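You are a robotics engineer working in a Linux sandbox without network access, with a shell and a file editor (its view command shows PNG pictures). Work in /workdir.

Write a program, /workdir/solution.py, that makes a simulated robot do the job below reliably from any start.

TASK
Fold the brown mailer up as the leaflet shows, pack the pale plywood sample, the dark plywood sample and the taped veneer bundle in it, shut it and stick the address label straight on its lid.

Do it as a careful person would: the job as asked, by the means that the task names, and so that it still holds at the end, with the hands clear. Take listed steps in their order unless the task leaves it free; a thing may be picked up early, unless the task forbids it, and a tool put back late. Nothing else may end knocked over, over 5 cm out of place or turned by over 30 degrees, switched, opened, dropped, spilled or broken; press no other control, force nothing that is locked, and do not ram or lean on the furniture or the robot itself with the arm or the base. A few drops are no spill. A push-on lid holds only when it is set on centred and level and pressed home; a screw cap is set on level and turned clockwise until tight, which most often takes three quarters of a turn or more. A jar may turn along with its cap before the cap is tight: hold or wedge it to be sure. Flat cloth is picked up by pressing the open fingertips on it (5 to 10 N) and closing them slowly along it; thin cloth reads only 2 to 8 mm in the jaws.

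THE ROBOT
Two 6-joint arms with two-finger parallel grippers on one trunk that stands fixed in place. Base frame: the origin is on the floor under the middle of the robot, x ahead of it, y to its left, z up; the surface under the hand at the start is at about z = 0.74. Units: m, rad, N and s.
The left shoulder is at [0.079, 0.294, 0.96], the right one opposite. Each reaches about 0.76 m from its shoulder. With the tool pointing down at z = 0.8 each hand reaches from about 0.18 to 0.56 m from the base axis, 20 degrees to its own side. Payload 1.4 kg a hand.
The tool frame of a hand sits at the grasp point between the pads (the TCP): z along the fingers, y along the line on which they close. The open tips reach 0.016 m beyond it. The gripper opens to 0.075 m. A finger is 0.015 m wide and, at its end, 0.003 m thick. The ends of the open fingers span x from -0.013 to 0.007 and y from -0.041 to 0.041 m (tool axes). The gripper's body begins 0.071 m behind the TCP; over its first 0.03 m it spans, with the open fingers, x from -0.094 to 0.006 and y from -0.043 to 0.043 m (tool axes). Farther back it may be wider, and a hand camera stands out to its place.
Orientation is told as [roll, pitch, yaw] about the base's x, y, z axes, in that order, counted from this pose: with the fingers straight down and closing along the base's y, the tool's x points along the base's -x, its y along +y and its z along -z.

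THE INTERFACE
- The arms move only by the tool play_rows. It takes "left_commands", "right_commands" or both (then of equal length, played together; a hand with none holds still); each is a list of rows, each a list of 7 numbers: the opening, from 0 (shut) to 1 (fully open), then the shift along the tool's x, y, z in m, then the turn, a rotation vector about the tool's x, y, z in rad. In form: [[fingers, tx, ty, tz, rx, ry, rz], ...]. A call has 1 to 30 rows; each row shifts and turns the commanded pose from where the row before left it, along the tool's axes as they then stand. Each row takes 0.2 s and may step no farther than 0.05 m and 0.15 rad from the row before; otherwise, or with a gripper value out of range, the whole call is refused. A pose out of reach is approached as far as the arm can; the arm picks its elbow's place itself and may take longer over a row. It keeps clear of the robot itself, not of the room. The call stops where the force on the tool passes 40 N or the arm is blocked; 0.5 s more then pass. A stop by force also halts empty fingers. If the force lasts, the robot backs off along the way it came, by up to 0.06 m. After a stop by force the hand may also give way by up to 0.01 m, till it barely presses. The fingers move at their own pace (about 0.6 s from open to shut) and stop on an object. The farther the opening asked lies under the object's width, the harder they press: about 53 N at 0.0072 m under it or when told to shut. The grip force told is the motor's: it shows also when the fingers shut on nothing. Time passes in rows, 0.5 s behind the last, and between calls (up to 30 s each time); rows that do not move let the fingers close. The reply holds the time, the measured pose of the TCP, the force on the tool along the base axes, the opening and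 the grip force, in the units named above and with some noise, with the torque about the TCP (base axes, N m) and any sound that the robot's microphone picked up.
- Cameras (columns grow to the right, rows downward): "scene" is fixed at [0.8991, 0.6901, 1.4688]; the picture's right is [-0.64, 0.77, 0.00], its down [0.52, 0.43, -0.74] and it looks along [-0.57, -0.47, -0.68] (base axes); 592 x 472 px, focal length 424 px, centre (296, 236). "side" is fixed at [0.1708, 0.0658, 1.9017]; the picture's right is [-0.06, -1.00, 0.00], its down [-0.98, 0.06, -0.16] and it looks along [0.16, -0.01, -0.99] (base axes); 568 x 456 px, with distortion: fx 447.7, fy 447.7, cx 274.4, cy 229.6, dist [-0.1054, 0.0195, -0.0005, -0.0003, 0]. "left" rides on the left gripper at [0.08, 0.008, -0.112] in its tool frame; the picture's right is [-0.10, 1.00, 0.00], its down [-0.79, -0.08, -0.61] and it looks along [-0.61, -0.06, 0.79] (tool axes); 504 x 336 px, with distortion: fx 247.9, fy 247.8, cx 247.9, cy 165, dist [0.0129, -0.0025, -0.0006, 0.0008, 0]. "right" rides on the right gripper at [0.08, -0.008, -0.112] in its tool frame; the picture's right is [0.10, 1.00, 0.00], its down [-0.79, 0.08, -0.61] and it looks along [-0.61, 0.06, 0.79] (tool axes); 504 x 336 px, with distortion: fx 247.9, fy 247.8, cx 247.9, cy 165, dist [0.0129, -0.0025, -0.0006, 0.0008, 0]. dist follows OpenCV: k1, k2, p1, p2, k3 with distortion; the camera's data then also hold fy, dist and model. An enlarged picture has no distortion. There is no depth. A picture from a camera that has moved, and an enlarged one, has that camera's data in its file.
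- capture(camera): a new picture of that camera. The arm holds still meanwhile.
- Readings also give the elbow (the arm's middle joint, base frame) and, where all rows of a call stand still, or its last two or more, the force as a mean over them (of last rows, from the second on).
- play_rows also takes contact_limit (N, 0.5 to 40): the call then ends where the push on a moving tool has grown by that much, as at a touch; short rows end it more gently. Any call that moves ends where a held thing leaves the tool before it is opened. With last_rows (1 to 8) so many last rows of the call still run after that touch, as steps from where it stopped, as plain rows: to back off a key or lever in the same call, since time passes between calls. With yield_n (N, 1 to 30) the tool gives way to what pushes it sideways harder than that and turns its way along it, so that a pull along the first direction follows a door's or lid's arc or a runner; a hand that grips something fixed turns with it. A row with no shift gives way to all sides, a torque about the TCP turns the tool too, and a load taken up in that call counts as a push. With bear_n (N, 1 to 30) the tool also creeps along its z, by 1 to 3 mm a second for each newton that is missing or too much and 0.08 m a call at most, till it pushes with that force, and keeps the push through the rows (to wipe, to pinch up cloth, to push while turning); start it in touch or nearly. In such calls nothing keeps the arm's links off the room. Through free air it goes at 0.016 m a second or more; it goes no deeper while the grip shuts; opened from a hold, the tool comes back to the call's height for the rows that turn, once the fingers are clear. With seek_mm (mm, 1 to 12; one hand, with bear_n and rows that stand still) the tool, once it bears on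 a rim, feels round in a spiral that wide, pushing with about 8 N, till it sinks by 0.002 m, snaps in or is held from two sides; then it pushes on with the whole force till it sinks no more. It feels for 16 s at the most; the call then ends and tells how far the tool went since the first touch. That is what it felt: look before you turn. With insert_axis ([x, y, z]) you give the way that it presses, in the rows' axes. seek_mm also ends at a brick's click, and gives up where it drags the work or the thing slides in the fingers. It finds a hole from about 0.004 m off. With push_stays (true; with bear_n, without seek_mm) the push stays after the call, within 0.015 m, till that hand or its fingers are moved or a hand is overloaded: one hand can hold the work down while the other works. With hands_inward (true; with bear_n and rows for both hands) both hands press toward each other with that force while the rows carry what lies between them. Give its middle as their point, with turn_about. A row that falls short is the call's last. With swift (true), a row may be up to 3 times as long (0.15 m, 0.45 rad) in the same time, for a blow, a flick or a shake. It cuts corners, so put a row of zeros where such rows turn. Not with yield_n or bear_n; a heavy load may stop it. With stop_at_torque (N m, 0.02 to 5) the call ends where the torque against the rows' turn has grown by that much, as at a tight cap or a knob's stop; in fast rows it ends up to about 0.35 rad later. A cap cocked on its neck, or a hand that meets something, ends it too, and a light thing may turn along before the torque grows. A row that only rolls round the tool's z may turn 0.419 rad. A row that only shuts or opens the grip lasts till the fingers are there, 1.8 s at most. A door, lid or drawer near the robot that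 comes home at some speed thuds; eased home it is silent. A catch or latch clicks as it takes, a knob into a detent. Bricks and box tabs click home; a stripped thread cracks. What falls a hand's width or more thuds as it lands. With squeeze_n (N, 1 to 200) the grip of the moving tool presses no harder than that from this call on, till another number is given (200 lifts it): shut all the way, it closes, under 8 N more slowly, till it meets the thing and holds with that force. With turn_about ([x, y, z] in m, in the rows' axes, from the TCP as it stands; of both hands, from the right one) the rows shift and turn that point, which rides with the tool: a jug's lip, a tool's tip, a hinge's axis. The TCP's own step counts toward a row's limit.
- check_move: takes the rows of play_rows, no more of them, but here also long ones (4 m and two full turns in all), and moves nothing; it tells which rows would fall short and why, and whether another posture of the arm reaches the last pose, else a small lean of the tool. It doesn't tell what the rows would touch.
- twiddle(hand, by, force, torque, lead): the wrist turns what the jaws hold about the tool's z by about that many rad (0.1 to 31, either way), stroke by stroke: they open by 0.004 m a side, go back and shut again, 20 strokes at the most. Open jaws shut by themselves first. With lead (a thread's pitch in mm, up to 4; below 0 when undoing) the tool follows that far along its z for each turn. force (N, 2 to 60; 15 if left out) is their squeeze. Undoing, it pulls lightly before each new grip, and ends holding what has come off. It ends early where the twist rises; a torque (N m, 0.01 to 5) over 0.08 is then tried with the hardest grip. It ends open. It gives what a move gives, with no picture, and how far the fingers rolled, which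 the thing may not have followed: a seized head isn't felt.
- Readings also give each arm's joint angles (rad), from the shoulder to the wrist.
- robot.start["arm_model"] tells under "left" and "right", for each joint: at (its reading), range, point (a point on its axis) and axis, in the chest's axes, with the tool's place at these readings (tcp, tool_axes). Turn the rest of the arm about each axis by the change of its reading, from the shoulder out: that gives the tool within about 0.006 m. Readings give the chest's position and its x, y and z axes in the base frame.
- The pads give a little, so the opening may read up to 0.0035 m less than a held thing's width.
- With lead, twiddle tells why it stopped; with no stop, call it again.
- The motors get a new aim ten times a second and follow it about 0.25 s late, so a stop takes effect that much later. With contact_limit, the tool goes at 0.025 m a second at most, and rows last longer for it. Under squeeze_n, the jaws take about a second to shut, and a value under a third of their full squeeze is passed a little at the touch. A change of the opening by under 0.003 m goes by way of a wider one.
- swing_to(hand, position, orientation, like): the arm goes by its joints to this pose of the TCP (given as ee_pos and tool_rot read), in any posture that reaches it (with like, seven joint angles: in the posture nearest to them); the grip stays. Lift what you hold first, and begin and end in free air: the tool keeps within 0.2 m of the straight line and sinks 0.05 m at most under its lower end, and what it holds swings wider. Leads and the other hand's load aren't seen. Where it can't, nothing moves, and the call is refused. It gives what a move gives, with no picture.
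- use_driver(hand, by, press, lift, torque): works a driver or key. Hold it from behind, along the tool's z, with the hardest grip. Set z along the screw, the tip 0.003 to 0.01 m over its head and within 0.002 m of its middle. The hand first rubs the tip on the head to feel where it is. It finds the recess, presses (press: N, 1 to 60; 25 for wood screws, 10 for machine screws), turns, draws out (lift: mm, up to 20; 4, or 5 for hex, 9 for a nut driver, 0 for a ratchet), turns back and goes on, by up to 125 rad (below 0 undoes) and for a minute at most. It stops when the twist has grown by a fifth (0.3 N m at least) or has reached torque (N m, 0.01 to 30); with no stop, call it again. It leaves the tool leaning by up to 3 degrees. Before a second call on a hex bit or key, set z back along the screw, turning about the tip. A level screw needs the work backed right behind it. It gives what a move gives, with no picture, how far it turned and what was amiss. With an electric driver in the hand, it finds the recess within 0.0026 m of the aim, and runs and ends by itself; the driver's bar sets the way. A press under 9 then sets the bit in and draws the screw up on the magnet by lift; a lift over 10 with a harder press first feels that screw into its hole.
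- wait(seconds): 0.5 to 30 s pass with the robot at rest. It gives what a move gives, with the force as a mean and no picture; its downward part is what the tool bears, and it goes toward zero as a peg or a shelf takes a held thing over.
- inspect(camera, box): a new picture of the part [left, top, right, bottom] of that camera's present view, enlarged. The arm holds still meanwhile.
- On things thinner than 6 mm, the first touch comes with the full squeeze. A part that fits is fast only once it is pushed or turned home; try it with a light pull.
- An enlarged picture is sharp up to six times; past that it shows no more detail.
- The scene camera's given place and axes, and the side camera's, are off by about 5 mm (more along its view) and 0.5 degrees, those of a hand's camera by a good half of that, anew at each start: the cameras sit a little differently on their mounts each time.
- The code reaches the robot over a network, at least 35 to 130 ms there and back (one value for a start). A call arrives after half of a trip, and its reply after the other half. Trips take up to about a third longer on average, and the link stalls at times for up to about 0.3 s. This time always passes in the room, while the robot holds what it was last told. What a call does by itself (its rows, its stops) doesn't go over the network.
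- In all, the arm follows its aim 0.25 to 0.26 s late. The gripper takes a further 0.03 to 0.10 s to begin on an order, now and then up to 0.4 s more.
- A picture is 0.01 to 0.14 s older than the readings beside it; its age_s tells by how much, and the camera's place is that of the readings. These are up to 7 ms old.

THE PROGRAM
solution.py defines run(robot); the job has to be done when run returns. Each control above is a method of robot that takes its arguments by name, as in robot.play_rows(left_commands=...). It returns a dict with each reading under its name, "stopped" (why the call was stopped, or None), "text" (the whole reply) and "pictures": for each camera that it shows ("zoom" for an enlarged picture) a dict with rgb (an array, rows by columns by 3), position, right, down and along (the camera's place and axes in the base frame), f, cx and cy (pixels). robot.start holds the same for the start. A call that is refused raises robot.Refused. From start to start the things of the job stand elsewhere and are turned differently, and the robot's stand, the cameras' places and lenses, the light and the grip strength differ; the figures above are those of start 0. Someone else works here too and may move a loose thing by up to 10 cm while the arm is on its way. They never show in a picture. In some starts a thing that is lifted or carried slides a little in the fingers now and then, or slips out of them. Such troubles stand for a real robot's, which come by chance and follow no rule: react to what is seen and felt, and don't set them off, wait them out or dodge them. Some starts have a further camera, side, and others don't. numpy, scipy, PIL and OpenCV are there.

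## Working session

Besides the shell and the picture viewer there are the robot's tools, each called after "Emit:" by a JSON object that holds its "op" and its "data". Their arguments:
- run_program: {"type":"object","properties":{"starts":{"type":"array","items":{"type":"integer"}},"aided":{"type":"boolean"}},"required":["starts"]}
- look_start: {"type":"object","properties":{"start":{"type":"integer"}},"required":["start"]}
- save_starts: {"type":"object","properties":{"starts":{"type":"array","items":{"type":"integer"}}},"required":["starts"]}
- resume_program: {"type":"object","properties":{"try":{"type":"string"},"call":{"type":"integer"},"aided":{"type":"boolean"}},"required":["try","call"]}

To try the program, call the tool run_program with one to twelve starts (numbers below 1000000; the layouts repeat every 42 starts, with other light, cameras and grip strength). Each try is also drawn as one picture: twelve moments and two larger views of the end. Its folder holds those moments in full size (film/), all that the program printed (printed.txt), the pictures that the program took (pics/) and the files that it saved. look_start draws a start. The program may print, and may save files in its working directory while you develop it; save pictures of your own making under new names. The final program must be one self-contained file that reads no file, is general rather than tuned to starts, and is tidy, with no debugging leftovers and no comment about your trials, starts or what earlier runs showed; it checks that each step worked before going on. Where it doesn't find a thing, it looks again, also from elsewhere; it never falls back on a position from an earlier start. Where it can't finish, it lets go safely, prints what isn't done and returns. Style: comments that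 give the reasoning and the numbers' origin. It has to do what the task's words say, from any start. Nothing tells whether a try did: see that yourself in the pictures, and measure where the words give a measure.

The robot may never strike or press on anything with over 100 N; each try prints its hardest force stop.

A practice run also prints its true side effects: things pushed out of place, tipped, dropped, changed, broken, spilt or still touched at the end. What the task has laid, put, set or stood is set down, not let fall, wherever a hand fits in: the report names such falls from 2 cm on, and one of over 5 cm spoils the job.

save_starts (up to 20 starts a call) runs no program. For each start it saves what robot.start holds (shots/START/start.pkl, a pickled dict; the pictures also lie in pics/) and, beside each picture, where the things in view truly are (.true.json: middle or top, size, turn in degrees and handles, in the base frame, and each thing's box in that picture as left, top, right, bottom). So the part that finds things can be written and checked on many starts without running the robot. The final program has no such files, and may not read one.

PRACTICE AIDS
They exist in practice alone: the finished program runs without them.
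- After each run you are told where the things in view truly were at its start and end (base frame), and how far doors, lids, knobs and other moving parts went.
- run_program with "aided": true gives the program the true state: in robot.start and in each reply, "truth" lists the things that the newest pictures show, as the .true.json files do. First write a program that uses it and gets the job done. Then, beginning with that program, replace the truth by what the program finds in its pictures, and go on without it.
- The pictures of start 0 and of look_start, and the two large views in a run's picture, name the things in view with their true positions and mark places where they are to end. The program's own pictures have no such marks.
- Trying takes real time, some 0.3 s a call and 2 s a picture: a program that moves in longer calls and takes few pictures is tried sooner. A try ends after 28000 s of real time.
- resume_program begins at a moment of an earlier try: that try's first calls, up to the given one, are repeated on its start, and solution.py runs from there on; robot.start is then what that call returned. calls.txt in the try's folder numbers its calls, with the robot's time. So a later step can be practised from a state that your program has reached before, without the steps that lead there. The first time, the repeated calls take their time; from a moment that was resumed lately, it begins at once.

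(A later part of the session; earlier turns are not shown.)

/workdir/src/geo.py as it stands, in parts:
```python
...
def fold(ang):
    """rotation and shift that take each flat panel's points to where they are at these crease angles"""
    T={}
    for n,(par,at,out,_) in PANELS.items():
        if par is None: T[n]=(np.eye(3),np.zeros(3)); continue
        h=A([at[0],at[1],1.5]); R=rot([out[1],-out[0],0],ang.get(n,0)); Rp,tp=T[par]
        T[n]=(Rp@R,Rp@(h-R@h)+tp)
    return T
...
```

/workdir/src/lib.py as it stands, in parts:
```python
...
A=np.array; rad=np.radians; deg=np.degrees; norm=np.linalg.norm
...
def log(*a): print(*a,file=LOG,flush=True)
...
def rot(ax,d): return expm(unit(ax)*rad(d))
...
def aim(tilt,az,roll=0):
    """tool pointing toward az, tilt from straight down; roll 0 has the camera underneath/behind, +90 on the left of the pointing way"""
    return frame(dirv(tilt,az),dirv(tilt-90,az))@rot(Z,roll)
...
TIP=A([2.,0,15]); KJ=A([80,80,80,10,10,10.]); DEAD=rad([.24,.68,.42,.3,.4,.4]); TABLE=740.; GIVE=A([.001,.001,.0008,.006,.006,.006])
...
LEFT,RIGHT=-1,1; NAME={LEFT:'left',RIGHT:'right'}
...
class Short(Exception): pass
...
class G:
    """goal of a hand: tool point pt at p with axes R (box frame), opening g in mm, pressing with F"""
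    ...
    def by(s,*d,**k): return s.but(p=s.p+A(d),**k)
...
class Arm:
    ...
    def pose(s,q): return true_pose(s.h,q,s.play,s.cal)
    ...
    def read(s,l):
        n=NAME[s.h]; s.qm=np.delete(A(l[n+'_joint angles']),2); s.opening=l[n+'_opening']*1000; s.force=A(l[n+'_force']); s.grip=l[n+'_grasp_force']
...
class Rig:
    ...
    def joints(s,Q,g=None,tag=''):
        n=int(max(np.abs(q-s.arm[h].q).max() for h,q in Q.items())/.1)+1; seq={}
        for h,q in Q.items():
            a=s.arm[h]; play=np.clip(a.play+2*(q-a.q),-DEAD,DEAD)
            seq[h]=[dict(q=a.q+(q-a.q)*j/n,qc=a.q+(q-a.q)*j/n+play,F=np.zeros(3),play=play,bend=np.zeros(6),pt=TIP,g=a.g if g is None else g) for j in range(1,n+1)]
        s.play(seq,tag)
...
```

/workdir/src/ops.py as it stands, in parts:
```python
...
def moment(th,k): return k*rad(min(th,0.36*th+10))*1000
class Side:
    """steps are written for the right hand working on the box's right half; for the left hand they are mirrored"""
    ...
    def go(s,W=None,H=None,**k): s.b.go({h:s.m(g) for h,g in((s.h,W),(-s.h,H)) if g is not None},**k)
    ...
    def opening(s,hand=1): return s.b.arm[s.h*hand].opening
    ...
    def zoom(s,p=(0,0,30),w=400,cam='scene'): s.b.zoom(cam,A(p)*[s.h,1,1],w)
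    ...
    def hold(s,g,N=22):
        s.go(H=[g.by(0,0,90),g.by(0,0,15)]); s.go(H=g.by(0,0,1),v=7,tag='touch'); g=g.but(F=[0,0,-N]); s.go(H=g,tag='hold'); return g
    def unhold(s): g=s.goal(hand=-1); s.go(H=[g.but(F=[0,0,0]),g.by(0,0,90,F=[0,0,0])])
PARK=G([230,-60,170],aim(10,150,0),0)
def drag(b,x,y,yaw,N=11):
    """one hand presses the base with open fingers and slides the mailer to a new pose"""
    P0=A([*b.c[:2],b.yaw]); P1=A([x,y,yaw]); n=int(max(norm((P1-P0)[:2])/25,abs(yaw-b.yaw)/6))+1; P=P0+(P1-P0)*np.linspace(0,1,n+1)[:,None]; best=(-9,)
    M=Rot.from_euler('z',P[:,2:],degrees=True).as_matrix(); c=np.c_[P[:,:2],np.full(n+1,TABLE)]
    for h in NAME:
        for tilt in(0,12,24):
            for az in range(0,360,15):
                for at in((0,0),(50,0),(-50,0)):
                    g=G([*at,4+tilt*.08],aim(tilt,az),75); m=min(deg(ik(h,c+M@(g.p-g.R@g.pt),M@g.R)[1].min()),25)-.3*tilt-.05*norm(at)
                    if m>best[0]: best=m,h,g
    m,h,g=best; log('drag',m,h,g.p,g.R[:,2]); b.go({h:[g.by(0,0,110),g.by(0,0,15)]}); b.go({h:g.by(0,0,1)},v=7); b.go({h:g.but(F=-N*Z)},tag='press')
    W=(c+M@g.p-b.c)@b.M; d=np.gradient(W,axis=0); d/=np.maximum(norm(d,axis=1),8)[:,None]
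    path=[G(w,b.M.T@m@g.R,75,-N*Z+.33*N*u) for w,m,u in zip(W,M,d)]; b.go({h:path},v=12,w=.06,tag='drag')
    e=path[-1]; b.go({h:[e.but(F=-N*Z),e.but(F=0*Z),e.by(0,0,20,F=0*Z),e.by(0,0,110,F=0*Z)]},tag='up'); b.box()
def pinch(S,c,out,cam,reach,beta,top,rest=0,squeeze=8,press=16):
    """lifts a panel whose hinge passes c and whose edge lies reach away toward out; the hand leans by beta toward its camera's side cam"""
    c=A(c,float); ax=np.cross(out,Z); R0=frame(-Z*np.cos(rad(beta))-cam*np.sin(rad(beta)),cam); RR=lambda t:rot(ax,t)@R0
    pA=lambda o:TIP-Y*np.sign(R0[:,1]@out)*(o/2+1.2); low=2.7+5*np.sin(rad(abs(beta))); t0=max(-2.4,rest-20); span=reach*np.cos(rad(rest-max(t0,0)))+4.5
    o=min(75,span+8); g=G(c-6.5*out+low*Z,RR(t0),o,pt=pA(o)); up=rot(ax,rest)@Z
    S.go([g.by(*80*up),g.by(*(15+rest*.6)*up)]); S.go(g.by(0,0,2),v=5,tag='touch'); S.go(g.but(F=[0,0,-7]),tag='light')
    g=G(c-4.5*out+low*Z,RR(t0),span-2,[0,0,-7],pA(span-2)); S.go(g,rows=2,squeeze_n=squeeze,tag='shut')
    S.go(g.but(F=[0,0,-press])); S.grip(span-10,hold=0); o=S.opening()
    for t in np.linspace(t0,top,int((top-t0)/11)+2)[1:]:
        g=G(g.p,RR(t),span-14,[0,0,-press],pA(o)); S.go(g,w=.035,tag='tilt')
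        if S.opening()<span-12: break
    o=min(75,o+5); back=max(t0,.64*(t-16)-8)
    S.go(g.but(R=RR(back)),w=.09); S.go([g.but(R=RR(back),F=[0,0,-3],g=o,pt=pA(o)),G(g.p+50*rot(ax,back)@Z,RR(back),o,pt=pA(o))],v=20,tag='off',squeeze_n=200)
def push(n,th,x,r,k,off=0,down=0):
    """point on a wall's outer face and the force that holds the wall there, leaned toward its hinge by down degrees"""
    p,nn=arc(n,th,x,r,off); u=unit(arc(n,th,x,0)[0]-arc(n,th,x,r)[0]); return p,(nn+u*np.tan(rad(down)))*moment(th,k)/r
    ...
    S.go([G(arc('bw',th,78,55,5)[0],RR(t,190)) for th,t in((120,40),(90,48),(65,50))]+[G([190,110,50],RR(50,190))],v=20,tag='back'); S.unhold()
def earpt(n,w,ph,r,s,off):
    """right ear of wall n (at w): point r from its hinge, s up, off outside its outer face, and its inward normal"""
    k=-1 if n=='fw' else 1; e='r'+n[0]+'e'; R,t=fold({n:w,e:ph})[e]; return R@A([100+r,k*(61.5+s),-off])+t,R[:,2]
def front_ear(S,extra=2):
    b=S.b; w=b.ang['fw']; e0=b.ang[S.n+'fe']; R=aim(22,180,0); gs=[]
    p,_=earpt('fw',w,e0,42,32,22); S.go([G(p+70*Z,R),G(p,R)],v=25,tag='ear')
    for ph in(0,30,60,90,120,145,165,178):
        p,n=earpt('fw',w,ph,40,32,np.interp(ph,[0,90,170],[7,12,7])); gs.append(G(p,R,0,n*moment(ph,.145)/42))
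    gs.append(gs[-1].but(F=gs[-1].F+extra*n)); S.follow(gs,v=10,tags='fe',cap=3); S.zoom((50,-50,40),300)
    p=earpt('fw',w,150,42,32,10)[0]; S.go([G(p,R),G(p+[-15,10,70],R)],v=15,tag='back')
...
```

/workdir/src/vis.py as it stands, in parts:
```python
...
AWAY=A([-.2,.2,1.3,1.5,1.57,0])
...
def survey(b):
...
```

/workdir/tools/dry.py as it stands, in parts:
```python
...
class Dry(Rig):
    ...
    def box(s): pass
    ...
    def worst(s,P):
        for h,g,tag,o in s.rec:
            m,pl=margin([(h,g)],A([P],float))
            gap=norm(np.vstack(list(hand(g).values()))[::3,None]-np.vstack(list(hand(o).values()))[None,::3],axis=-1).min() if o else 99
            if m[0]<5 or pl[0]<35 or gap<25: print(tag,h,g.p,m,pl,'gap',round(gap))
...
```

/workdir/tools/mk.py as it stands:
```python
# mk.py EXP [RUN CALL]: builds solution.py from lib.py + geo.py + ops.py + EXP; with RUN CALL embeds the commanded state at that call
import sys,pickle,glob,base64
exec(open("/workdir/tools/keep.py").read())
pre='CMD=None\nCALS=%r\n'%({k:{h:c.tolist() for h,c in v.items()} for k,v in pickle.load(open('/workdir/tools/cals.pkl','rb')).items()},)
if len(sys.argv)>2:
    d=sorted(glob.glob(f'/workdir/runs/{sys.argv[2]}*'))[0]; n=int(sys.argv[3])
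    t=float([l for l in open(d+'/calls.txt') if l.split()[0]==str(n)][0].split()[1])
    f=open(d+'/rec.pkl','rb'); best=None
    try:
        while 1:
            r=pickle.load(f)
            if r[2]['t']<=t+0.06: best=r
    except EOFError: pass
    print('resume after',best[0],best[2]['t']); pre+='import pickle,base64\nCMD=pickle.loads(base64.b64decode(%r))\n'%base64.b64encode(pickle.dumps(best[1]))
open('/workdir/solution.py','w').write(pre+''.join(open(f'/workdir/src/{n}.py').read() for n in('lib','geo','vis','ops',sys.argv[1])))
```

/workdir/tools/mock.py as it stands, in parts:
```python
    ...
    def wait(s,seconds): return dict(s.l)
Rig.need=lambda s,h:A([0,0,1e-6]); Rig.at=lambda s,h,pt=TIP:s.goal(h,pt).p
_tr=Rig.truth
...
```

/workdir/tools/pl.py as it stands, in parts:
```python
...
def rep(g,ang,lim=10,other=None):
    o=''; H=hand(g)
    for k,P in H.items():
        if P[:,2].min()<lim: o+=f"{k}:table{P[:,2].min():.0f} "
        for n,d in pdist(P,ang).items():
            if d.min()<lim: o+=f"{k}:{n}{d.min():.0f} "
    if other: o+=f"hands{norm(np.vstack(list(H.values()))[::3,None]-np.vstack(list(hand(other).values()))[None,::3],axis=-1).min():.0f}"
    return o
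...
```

```bash
cd /workdir
python3 - <<'E'
s=open('src/ops.py').read()
a=s.index('def push('); b=s.index('def earpt')
s=s[:a]+'''class Hinge:
    """a crease through c; its panel reaches toward e when flat and folds toward n"""
    def __init__(s,c,e,n,k): s.c=A(c,float); s.e=A(e,float); s.n=A(n,float); s.k=k
    def out(s,th): return s.e*np.cos(rad(th))+s.n*np.sin(rad(th))
    def at(s,th,r,off=3.5): return s.c+r*s.out(th)-off*s.out(th+90)
    def polar(s,p,off=3.5):
        a,b=(p-s.c)@s.e,(p-s.c)@s.n; r=np.hypot(a,b); return (deg(np.arctan2(b,a)+np.arcsin(min(1,off/r)))+90)%360-90,r
def sweep(S,H,goal,r,pose,rest=0,off=3.5,lean=12,step=14,most=7,tag='sw',opening=0,pt=TIP):
    extra=0; aim_=None; lag=0
    for i in range(24):
        th,rm=H.polar(S.at(pt),off)
        if th>goal: break
        if aim_ is not None:
            lag=aim_-th
            if extra>=most and lag>.8*step0: break
            extra=np.clip(extra+.12*(lag-2)*r/50,-2,most)
        aim_=min(th+step,goal+4); step0=aim_-th; mid=(th+2*aim_)/3
        F=(max(0,min(H.k*rad(aim_-rest)*1000,moment(aim_,H.k)))/r+extra)*(H.out(mid+90)-H.out(mid)*np.tan(rad(lean*np.clip((rm-r)/5+1,0,1.6))))
        S.go(G(H.at(aim_,rm+np.clip(r-rm,-3,3),off),pose(aim_),opening,F,pt),v=8,tag=f'{tag}{th:.0f}r{rm:.0f}x{extra:.0f}')
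    return th
def front(S,be=20,x=40):
    b=S.b; b.box()
    if b.ang['fw']<8: raise Short('pinch')
    def RR(t): return rot(X,t)@aim(be,180,0)
    pB=TIP-Y*np.sign(RR(0)[1,1])*16; u=G([x,-125,6],RR(30),30,pt=pB); H=Hinge([x,-61.5,1.5],-Y,Z,.45)
    S.go(u.by(0,-8,45)); S.hold(G([x-15,30,6],aim(35,0,-90)),16); S.go(u.by(0,-6,4),v=10); S.go([u,u.by(0,8,.5,F=[0,1,0])],v=4,tag='under')
    S.go([G(H.at(th,r,off),RR(30),30,F,pB) for th,r,off,F in((25,55,9,(0,2,2)),(45,54,6,(0,3,2.5)))],v=8,tag='fw')
    sweep(S,H,140,53,lambda th:RR(np.interp(th,[100,140],[30,20])),opening=30,pt=pB,tag='fw')
    S.go([G(H.at(th,53),RR(25),30,pt=pB) for th in(130,100,70,55)]+[G([x,-110,100],RR(0),30,pt=pB)],v=20,tag='back'); S.unhold()
def back(S,hx=50):
    b=S.b; b.box(); RR=lambda t,az:aim(t,az,90); r=b.ang['bw']; H=Hinge([74,61.5,1.5],Y,Z,.5)
    S.hold(G([hx,-42,5],aim(20,90,90)),16); x,y,z=[np.interp(r,[28,45],a) for a in([100,86],[177,165],[18,30])]
    S.go([G([190,y+15,120],RR(55,194)),G([175,y+15,z+20],RR(60,194))]); S.go(G([x,y,z],RR(62,194)),v=15,tag='under')
    for p,t,F in(([88,148,24],60,(0,-1,0)),([78,120,32],56,(0,-2,1)),([74,96,42],52,(0,-3,1.5))): S.go(G(p,RR(t,194),0,F),v=10,tag='slide')
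    S.zoom((50,50,80),450)
    sweep(S,H,140,53,lambda th:RR(np.interp(th,[60,100,140],[52,46,32]),np.interp(th,[100,140],[194,186])),r,6.5,tag='bw'); S.zoom((50,50,80),450)
    S.go([G(H.at(th,53,9),RR(t,192)) for th,t in((120,40),(90,48),(65,50))]+[G([190,115,50],RR(50,192))],v=20,tag='back'); S.unhold()
'''+s[b:]
a=s.index('def front_ear(')
s=s[:a]+'''def ear_hinge(n,w,s):
    R,t=fold({n:w})[n]; k=-1 if n=='fw' else 1; return Hinge(R@A([100,k*(61.5+s),1.5])+t,X,R[:,2],.145)
def front_ear(S):
    b=S.b; H=ear_hinge('fw',b.ang['fw'],34); e0=b.ang[S.n+'fe']; R=aim(22,180,0)
    p=H.at(e0,42,22); S.go([G(p+70*Z,R),G(p,R)],v=25,tag='ear')
    sweep(S,H,165,42,lambda th:R,e0,5,step=25,most=3,tag='fe'); S.zoom((50,-50,40),300)
    S.go([G(H.at(th,42,8),R) for th in(140,110)]+[G(H.at(100,42,14)+70*Z,R)],v=15,tag='back')
def back_ear(S):
    b=S.b; H=ear_hinge('bw',b.ang['bw'],30); e0=b.ang[S.n+'be']; R=lambda ph:aim(np.interp(ph,[30,150],[48,35]),np.interp(ph,[30,150],[188,125]),np.interp(ph,[30,150],[90,10]))
    p=H.at(e0,48,22); S.go([G(p+[35,0,15],R(0)),G(p,R(0))],v=25,tag='ear')
    sweep(S,H,165,46,R,e0,6,step=25,most=3,tag='be'); S.zoom((50,50,40),300)
    S.go([G(H.at(th,46,9),R(th)) for th in(140,110)]+[G(H.at(100,46,14)+[10,-25,70],R(110))],v=15,tag='back')
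'''
s=s.replace("def drag(b,x,y,yaw,N=11):","def drag(b,x,y,yaw,N=11,v=12,gain=1.3):\n    x,y,yaw=A([*b.c[:2],b.yaw])*(1-gain)+gain*A([x,y,yaw])").replace("b.go({h:path},v=12,w=.06,","b.go({h:path},v=v,w=v/200,")
s=s.replace("if S.opening()<span-12: break","if S.opening()<span-12.5: break")
open('src/ops.py','w').write(s)
s=open('tools/mock.py').read()
s=s.replace("Rig.need=","Rig.need=")
open('tools/mock.py','w').write(s)
E
cat > src/x4.py <<'E'
def run(robot):
    b=Rig(robot); R,L=Side(b,RIGHT),Side(b,LEFT); V=VAR%3; sq=10; x=116
    try:
        survey(b); drag(b,420,20,-120,N=(11,5,20)[V],v=(30,12,12)[V]); b.joints({h:AWAY for h in NAME})
        for i in range(6):
            r=b.ang['bw']
            if r>(26,35,26)[V]: break
            b.box(); pinch(R,(x+min(r,30)/4,61.5,0),Y,X,60.6,25,60,r,sq,lead=(20,32,20)[V])
        if b.ang['bw']<24: raise Short('pinch')
        R.go(G([190,100,150],aim(40,180,45))); back(R,(50,50,30)[V]); b.joints({h:AWAY for h in NAME})
        for i in range(4):
            if b.ang['fw']>10: break
            b.box(); pinch(R,(50,-61.5,0),-Y,X,64,28,36,b.ang['fw'],sq)
        R.go(G([120,-20,130],aim(30,180,0))); front(L); b.joints({h:AWAY for h in NAME})
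        b.box(); R.hold(G([-30,0,5],aim(25,20,0),60),16); back_ear(R); front_ear(R); R.unhold()
    except Short as e: log('FAIL',e)
    R.zoom((0,0,60),500)
E
sed -i 's/squeeze=8,press=16)/squeeze=8,press=16,lead=20)/; s/t0=max(-2.4,rest-20)/t0=max(-2.4,rest-lead)/' src/ops.py
cat > /tmp/a.py <<'E'
exec(open('/workdir/tools/dry.py').read())
P=(420,20,-120)
b=Dry({'bw':30}); S=Side(b,RIGHT); back(S); b.worst(P)
b=Dry({'bw':75,'fw':12}); S=Side(b,LEFT); front(S); b.worst(P)
for h,g,tag,o in b.rec[1:4]: print(tag,g.p,rep(g,b.ang,15,o))
b=Dry({'bw':75,'fw':75}); S=Side(b,RIGHT); S.hold(G([-30,0,5],aim(25,20,0),60),16); back_ear(S); front_ear(S); b.worst(P)
for h,g,tag,o in b.rec[3:]: print(tag,g.p,rep(g,dict(b.ang,rbe=-90,rfe=-90),6,o))
b=Dry({'bw':75}); S=Side(b,RIGHT); pinch(S,(50,-61.5,0),-Y,X,64,28,36); b.worst(P);print(rep(b.rec[-4][1],b.ang,30))
E
python3 /tmp/a.py; python3 tools/mk.py x4;  python3 tools/mock.py 33 fw=12 bw=30
```

```text
fw98r53x-1 -1 [-40.  -44.6  51.8] [28.5] [99.] gap 25
fw112r53x-1 -1 [-40.  -32.9  46.3] [28.5] [99.] gap 21
fw126r53x-2 -1 [-40.  -22.9  38. ] [28.5] [99.] gap 23
back -1 [-40.  -30.1  44.4] [28.5] [99.] gap 21
 1 [-25.  30.  96.] [54.3] [99.] gap 24
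 [-25.  30.  96.] fin:l-1 fin:tf4 body:l-1 body:tf-1 hands80
 [-25.  30.  21.] fin:bw-1 fin:l-1 body:bw-0 body:l-1 body:tf2 body:rlw1 hands72
touch [-25.  30.   7.] tip:table6 tip:base3 tip:bw12 fin:bw-1 fin:l-0 body:bw-1 body:l-1 body:tf1 body:rlw-1 hands74
be132r46x-1 1 [60.  46.5 36.6] [60.3] [99.] gap 20
be157r46x-2 1 [56.  55.1 34.3] [62.1] [99.] gap 19
fe78r42x-1 1 [ 95.1 -29.7  45.2] [58.3] [99.] gap 11
fe103r42x-1 1 [ 77.8 -35.5  43.7] [62.2] [99.] gap 4
fe128r42x-1 1 [ 64.7 -47.8  40.4] [64.4] [99.] gap 3
fe153r42x-1 1 [ 59.7 -57.8  37.7] [64.8] [99.] gap 4
back 1 [ 73.  -38.3  42.9] [63.2] [99.] gap 6
back 1 [ 93.2 -29.5  45.3] [58.8] [99.] gap 10
hold [-30.   0.   5.] tip:table3 tip:base-0 
ear [183.   90.5  39.8] hands186
ear [148.   90.5  24.8] hands160
be-18r53x0 [150.2  69.2  30.5] hands155
be7r50x-0 [143.2  50.1  35.6] hands140
be32r48x-0 [130.1  35.2  39.6] fin:rlw4 body:rlw1 hands122
be57r46x-1 [112.4  26.1  42. ] fin:rlw-1 body:rlw2 hands101
be82r46x-1 [92.4 25.1 42.3] fin:rlw6 body:rlw2 hands73
be107r46x-1 [73.7 32.3 40.4] body:rlw5 hands40
be132r46x-1 [60.  46.5 36.6] fin:l2 body:l1 body:rlw-1 hands20
be157r46x-2 [56.  55.1 34.3] fin:l-1 body:l-1 body:rlw0 hands19
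back [70.5 34.  39.9] hands32
back [92.7 24.5 42.5] body:rlw5 hands71
back [115.8  -1.8 112.8] hands81
ear [142.  -91.6  98.6] hands93
ear [142.  -91.6  28.6] hands62
fe-22r47x0 [144.6 -72.6  33.7] hands56
fe3r45x-0 [139.3 -55.2  38.4] hands50
fe28r42x-0 [129.1 -40.6  42.3] hands40
fe53r42x-1 [113.3 -31.5  44.7] hands26
fe78r42x-1 [ 95.1 -29.7  45.2] hands11
fe103r42x-1 [ 77.8 -35.5  43.7] hands4
fe128r42x-1 [ 64.7 -47.8  40.4] hands3
fe153r42x-1 [ 59.7 -57.8  37.7] hands4
back [ 73.  -38.3  42.9] hands6
back [ 93.2 -29.5  45.3] hands10
back [106.5 -28.  115.7] hands64
tip:table5 tip:base2 tip:fw2 fin:table23 fin:base20 fin:fw27 
time 118.09999999999997 []
```

```bash
cd /workdir; ls; ls src tools; wc -l src/*.py
```

```text
pics
runs
shots
solution.py
src
start0
tools
view
src:
dev.py
geo.py
kin.py
lib.py
lib_v1.py
ops.py
ops_v1.py
ops_v2.py
vis.py
x0.py
x1.py
x2.py
x3.py
x4.py
x5.py
xc.py

tools:
cal.py
cal2.py
cal3.py
cals.pkl
design.py
dry.py
fing.py
keep.py
last.sh
lay.py
layouts.pkl
mk.py
mock.py
off.py
parts.py
pl.py
plan.py
pnp.pkl
poses.npy
rec.py
summ.py
t1.py
vz.py
  115 src/dev.py
   28 src/geo.py
   26 src/kin.py
  170 src/lib.py
  126 src/lib_v1.py
  108 src/ops.py
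   30 src/ops_v1.py
  100 src/ops_v2.py
  130 src/vis.py
   47 src/x0.py
   41 src/x1.py
   19 src/x2.py
   21 src/x3.py
   17 src/x4.py
   11 src/x5.py
   15 src/xc.py
 1004 total
```

```bash
cd /workdir; cat src/lib.py
```

```text
import numpy as np, cv2, time, pickle, os
from scipy.spatial.transform import Rotation as Rot
np.set_printoptions(precision=1,suppress=True,linewidth=200)
A=np.array; rad=np.radians; deg=np.degrees; norm=np.linalg.norm
START=int((os.path.basename(os.getcwd())+'start0').split('start')[1]); VAR=START//42
LOG=open('log.txt','w'); REC=open('rec.pkl','wb')
def log(*a): print(*a,file=LOG,flush=True)
def unit(v): v=A(v,float); return v/norm(v)
def expm(v): return cv2.Rodrigues(A(v,float))[0]
def logm(R): return Rot.from_matrix(R).as_rotvec()
def rot(ax,d): return expm(unit(ax)*rad(d))
def frame(z,x):
    z=unit(z); x=unit(A(x,float)-z*(z@A(x,float))); return np.stack([x,np.cross(z,x),z],1)
def dirv(tilt,az): return A([np.sin(rad(tilt))*np.cos(rad(az)),np.sin(rad(tilt))*np.sin(rad(az)),-np.cos(rad(tilt))])
def aim(tilt,az,roll=0):
    """tool pointing toward az, tilt from straight down; roll 0 has the camera underneath/behind, +90 on the left of the pointing way"""
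    return frame(dirv(tilt,az),dirv(tilt-90,az))@rot(Z,roll)
X,Y,Z=np.eye(3)
TIP=A([2.,0,15]); KJ=A([80,80,80,10,10,10.]); DEAD=rad([.24,.68,.42,.3,.4,.4]); TABLE=740.; GIVE=A([.001,.001,.0008,.006,.006,.006])
LIM=A([[-2.583,3.019],[-1.536,2.059],[.035,3.054],[-1.536,1.536],[.035,3.107],[-2.059,2.059]])
LEFT,RIGHT=-1,1; NAME={LEFT:'left',RIGHT:'right'}
L1,L2,L3,KINK,WRIST=264.,252.3,73.5,.2405,A([44.,0,167.])
class Short(Exception): pass
def fk(h,q):
    az=h*q[0]; er=A([np.cos(az),np.sin(az),0]); et=np.cross(Z,er); d=lambda a:er*np.sin(a)+Z*np.cos(a); ph=q[1]+q[2]+q[3]
    p0=A([60,-300*h,960.]); p1=p0+20*er; p2=p1+L1*d(q[1]); p3=p2+L2*d(q[1]+q[2]-KINK); w=p3+L3*d(ph); n=d(ph-np.pi/2)
    R=expm(-h*n*(q[4]-np.pi/2))@np.stack([-n,et,d(ph)],1)@expm(h*q[5]*Z)
    return w+R@WRIST,R,A([p0,p1,p2,p3,w,w]),A([h*Z,et,et,et,-h*n,h*R[:,2]])
def ik(h,p,R):
    """joint angles for poses p[...,3], R[...,3,3] and the least distance to a joint's end (below 0: out of reach)"""
    w=p-R@WRIST-[60,-300*h,960]; az=np.arctan2(w[...,1],w[...,0]); er=np.stack([np.cos(az),np.sin(az),0*az],-1); et=np.cross(Z,er)
    dot=lambda a,b:(a*b).sum(-1); x,z=R[...,0],R[...,2]
    be=np.arcsin(np.clip(dot(z,et),-1,1)); ph=np.arctan2(dot(z,er),z[...,2])%(2*np.pi)
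    n=-er*np.cos(ph)[...,None]+Z*np.sin(ph)[...,None]; ro=np.arctan2(dot(x,np.cross(n,z)),-dot(x,n))
    r=dot(w,er)-20-L3*np.sin(ph); u=w[...,2]-L3*np.cos(ph); c=(r*r+u*u-L1*L1-L2*L2)/(2*L1*L2); e=np.arccos(np.clip(c,-1,1))
    q2=np.arctan2(r,u)-np.arctan2(L2*np.sin(e),L1+L2*np.cos(e)); q=np.stack([h*az,q2,e+KINK,ph-q2-e-KINK,np.pi/2-h*be,h*ro],-1)
    return q,np.minimum(np.minimum(q-LIM[:,0],LIM[:,1]-q).min(-1),2*(.97-c))
class G:
    """goal of a hand: tool point pt at p with axes R (box frame), opening g in mm, pressing with F"""
    def __init__(s,p,R,g=0,F=(0,0,0),pt=TIP): s.p=A(p,float); s.R=R; s.g=g; s.F=A(F,float); s.pt=A(pt,float)
    def but(s,**k):
        d=dict(p=s.p,R=s.R,g=s.g,F=s.F,pt=s.pt); d.update(k); return G(**d)
    def by(s,*d,**k): return s.but(p=s.p+A(d),**k)
    def side(s,h):
        if h==RIGHT: return s
        m=A([-1,1,1]); t=A([1,-1,1]); return G(s.p*m,m[:,None]*s.R*t,s.g,s.F*m,s.pt*t)
def mount(h): return frame([-.609,h*.0597,.791],[h*.0975,.9952,0]),A([80,-8.*h,-111.6])
def weight(O,W,hand):
    """torque of the arm's own weight about each joint, N m"""
    c=A([O[0],(O[1]+O[2])/2,(O[2]+O[3])/2,O[4],O[4],hand]); m=A([0,1.2,1,.5,0,.9])*.00981
    M=np.cumsum(m[::-1])[::-1]; lever=np.cumsum((c*m[:,None])[::-1],0)[::-1]-O*M[:,None]
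    return lever[:,0]*W[:,1]-lever[:,1]*W[:,0]
# spread of the hidden errors: joint zeros, joint give per N m, joint play, link lengths, base tilt, base shift, camera turn, camera shift
SPREAD=np.r_[rad([2,1.5,1.5,2.5,1.5,4]),0,.001,.001,.005,.005,0,rad([.06]*6),[2]*5,rad([.5,.5]),12,12,4,rad([.25]*3),3,3,3]
USUAL=np.r_[[0]*6,0,.0009,.0005,.005,.005,0,rad([-.13,-.04,-.01,0,-.07,-.04]),[0]*16]
def true_pose(h,q,play,cal):
    p,R,O,W=fk(h,q); p,R,O,W=fk(h,q+cal[:6]+cal[6:12]*weight(O,W,p+R@[-44,0,-90.])+cal[12:18]*play/DEAD)
    d=O[1:5]-O[:4]; p=p+cal[18:22]@(d/norm(d,axis=1)[:,None])+cal[22]*W[1]; Q=expm([cal[23],cal[24],0])
    return O[0]+Q@(p-O[0])+cal[25:28],Q@R
def true_camera(h,q,play,cal):
    p,R=true_pose(h,q,play,cal); Rm,pm=mount(h); return R@expm(cal[28:31])@Rm,p+R@(pm+cal[31:34])
class Arm:
    def __init__(s,h,start): s.h=h; s.cal=USUAL.copy(); s.doubt=np.eye(len(USUAL)); s.read(start); s.g=s.opening; s.rest()
    def pose(s,q): return true_pose(s.h,q,s.play,s.cal)
    def solve(s,p,R,q):
        """joint readings that truly put the tool at p, R; q is a posture near by"""
        for _ in range(2):
            pt,Rt=s.pose(q); pn,Rn,_,_=fk(s.h,q); q,m=ik(s.h,p+pn-pt,R@Rt.T@Rn)
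        return q,m
    def read(s,l):
        n=NAME[s.h]; s.qm=np.delete(A(l[n+'_joint angles']),2); s.opening=l[n+'_opening']*1000; s.force=A(l[n+'_force']); s.grip=l[n+'_grasp_force']
    def rest(s): s.q=s.qm.copy(); s.qc=s.qm.copy(); s.F=np.zeros(3); s.play=np.zeros(6); s.bend=np.zeros(6); s.pt=TIP
    def state(s): return {k:getattr(s,k) for k in('q','qc','F','play','bend','pt','g','cal')}
class Rig:
    def __init__(s,robot):
        s.r=robot; s.last=robot.start; s.arm={h:Arm(h,robot.start) for h in NAME}; s.th={}; s.ang={}
        s.cams=dict(robot.start['pictures'])
        if CMD:
            for h in NAME: s.arm[h].__dict__.update(CMD[h])
            s.th,s.ang=CMD['th'],CMD['ang']; s.set(*CMD['box'])
        s.truth()
    def truth(s):
        for t in s.last.get('truth',[]):
            s.th[t['name']]=t
            if 'now' in t: s.ang[''.join(w[0] for w in t['name'].split()[2:])]=t['now']
    def box(s):
        m=s.th['brown mailer']; s.set(m['centre'][0]*1000,m['centre'][1]*1000,m['yaw'])
    def set(s,x,y,yaw): s.c=A([x,y,TABLE]); s.yaw=yaw; s.M=rot(Z,yaw)
    def at(s,h,pt=TIP):
        p,R=s.arm[h].pose(s.arm[h].qm-s.arm[h].bend); return s.M.T@(p+R@pt-s.c)
    def axes(s,h): return s.M.T@s.arm[h].pose(s.arm[h].qm-s.arm[h].bend)[1]
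    def goal(s,h,pt=TIP):
        a=s.arm[h]; p,R=a.pose(a.q); return G(s.M.T@(p+R@pt-s.c),s.M.T@R,a.g,s.M.T@a.F,pt)
    def need(s,h):
        """the further force that would bring the tool point to its goal"""
        a=s.arm[h]; p,R,O,W=fk(h,a.q); J=np.cross(W,p+R@a.pt-O); C=J.T@(J/KJ[:,None])/1000+1.5*np.eye(3)
        return s.M.T@np.linalg.solve(C,s.M@(s.goal(h,a.pt).p-s.at(h,a.pt)))
    def go(s,T,v=40,tag='',hold=0,w=0.12,rows=1,**k):
        T={h:(g if isinstance(g,list) else [g]) for h,g in T.items()}
        seq={h:[] for h in T}; cur={h:s.arm[h].state() for h in T}
        for i in range(max(map(len,T.values()))):
            n=rows; leg={}
            for h,gs in T.items():
                g=gs[min(i,len(gs)-1)]; c=cur[h]; p,R=s.arm[h].pose(c['q']); p=p+R@g.pt
                dp=s.c+s.M@g.p-p; dr=logm(R.T@s.M@g.R); dF=s.M@g.F-c['F']; leg[h]=(g,p,R,dp,dr,dF,c['F'],c['g'],c['pt'])
                n=max(n,int(np.ceil(max(norm(dp)/v,norm(dr)/w,norm(dF)/5)-1e-3)))
            for h,(g,p,R,dp,dr,dF,F0,g0,pt0) in leg.items():
                for j in range(1,n+1):
                    u=j/n; c=cur[h]; Q=R@expm(dr*u); P=p+dp*u; q,m=s.arm[h].solve(P-Q@g.pt,Q,c['q'])
                    if m<-.03: raise Short(f'{tag} {h} ik {deg(m):.0f} leg {i} {deg(q).round()}')
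                    pn,Rn,O,W=fk(h,q); F=F0+dF*u; play=np.clip(c['play']+2*(q-c['q']),-DEAD,DEAD)
                    tau=np.cross(W,pn+Rn@(pt0+(g.pt-pt0)*u)-O)@F/1000; qc=np.clip(q+play+tau*(1/KJ+GIVE),LIM[:,0]+.01,LIM[:,1]-.01)
                    cur[h]=dict(q=q,bend=tau*GIVE,qc=qc,F=F,play=play,pt=g.pt,g=g0+(g.g-g0)*u); seq[h].append(cur[h])
        for h in seq: seq[h]+=[seq[h][-1]]*hold
        if s.play(seq,tag,**k)=='again': s.go({h:g[-1] for h,g in T.items()},v=v,tag=tag,hold=hold,w=w,**k)
    def grip(s,h,g,hold=1,**k):
        a=s.arm[h]; s.play({h:[dict(a.state(),g=g)]*(1+hold)},'grip',**k)
    def joints(s,Q,g=None,tag=''):
        n=int(max(np.abs(q-s.arm[h].q).max() for h,q in Q.items())/.1)+1; seq={}
        for h,q in Q.items():
            a=s.arm[h]; play=np.clip(a.play+2*(q-a.q),-DEAD,DEAD)
            seq[h]=[dict(q=a.q+(q-a.q)*j/n,qc=a.q+(q-a.q)*j/n+play,F=np.zeros(3),play=play,bend=np.zeros(6),pt=TIP,g=a.g if g is None else g) for j in range(1,n+1)]
        s.play(seq,tag)
    def play(s,seq,tag,**k):
        T=seq; h=list(T)[0]
        steps=[]; prev={h:s.arm[h].state() for h in T}
        for i in range(len(seq[h])):
            ends={h:(fk(h,prev[h]['qc']),fk(h,seq[h][i]['qc'])) for h in T}
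            n=int(np.ceil(max(max(norm(b[0]-a[0])/48,norm(logm(a[1].T@b[1]))/.145,1e-3) for a,b in ends.values())))
            for j in range(1,n+1): steps.append({h:dict(seq[h][i],qc=prev[h]['qc']+(seq[h][i]['qc']-prev[h]['qc'])*j/n) for h in T})
            prev={h:seq[h][i] for h in T}
        for i in range(0,len(steps),30):
            kw={NAME[h]+'_commands':[] for h in T}
            for st in steps[i:i+30]:
                for h,c in st.items():
                    a=s.arm[h]; p,R,_,_=fk(h,a.qc); p1,R1,_,_=fk(h,c['qc']); a.__dict__.update(c)
                    kw[NAME[h]+'_commands'].append([float(np.clip(c['g']/75,0,1)),*(R.T@(p1-p)/1000),*logm(R.T@R1)])
            s.last=s.r.play_rows(**kw,**k); s.truth()
            for a in s.arm.values(): a.read(s.last)
            extra=[l for l in s.last['text'].split('\n') if len(l)>100 or not l.startswith(('t:','left_','right_','chest','left joints','right joints','stops so far'))]
            if extra: log('   !!',' | '.join(extra)[:400])
            reset=any('commanded pose is now' in l for l in extra)
            if reset:
                for h in s.arm: s.arm[h].rest()
            pickle.dump((tag,{**{h:a.state() for h,a in s.arm.items()},'th':s.th,'ang':s.ang,'box':(*s.c[:2],s.yaw)},{a:b for a,b in s.last.items() if a!='pictures'}),REC); REC.flush()
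            if reset:
                if 'held thing' in s.last['stopped']: return 'again'
                s.show(tag,T); raise Short('stopped')
            if any('reach' in l for l in extra): s.show(tag,T); raise Short('short')
        if tag: s.show(tag,T)
    def follow(s,h,goals,cap=5,tags=None,**k):
        dF=np.zeros(3)
        for i,g in enumerate(goals):
            s.go({h:g.but(F=g.F+dF)},tag=f'{tags}{i}' if tags else '',**k); dF=dF+.7*s.need(h); dF*=min(1,cap/norm(dF))
    def show(s,tag='',T=(LEFT,RIGHT)):
        o=f"{tag} {s.last['t']}"; f=lambda v:' '.join(f'{x:.0f}' for x in v)
        for h in T:
            a=s.arm[h]; t=s.at(h,a.pt)
            o+=f" {NAME[h][0].upper()}[{f(t)}] d[{f(t-s.goal(h,a.pt).p)}] F[{f(s.M.T@a.force)}]"+(f" o{a.opening:.0f}" if a.opening>.5 else '')
        if 'brown mailer' in s.th:
            m=s.th['brown mailer']; t=f" box[{f(s.M.T@(A(m['centre'])*1000-s.c))}]{m['yaw']-s.yaw:.0f}/{m['tilt']}".replace('-0','0')
            if t!=getattr(s,'bt',''): o+=t
            s.bt=t
        old=getattr(s,'shown',{}); log(o.replace('-0','0'),' '.join(f'{k}={v:.0f}' for k,v in sorted(s.ang.items()) if abs(v-old.get(k,0))>1.9))
        s.shown={k:(v if abs(v-old.get(k,0))>1.9 else old.get(k,0)) for k,v in s.ang.items()}
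    def zoom(s,cam,p=(0,0,30),w=400):
        if cam not in s.cams: s.cams.update(s.r.capture(camera=cam)['pictures'])
        c=s.cams[cam]; d=(s.c+s.M@A(p,float))/1000-c['position']; z=d@c['along']; u=A([c['cx'],c['cy']])+c['f']*A([d@c['right'],d@c['down']])/z
        h=w/1000*c['f']/z/2; H,Wd=c['rgb'].shape[:2]
        s.last=s.r.inspect(camera=cam,box=[max(0,int(u[0]-h)),max(0,int(u[1]-h*.8)),min(Wd,int(u[0]+h)),min(H,int(u[1]+h*.8))]); s.truth()
```

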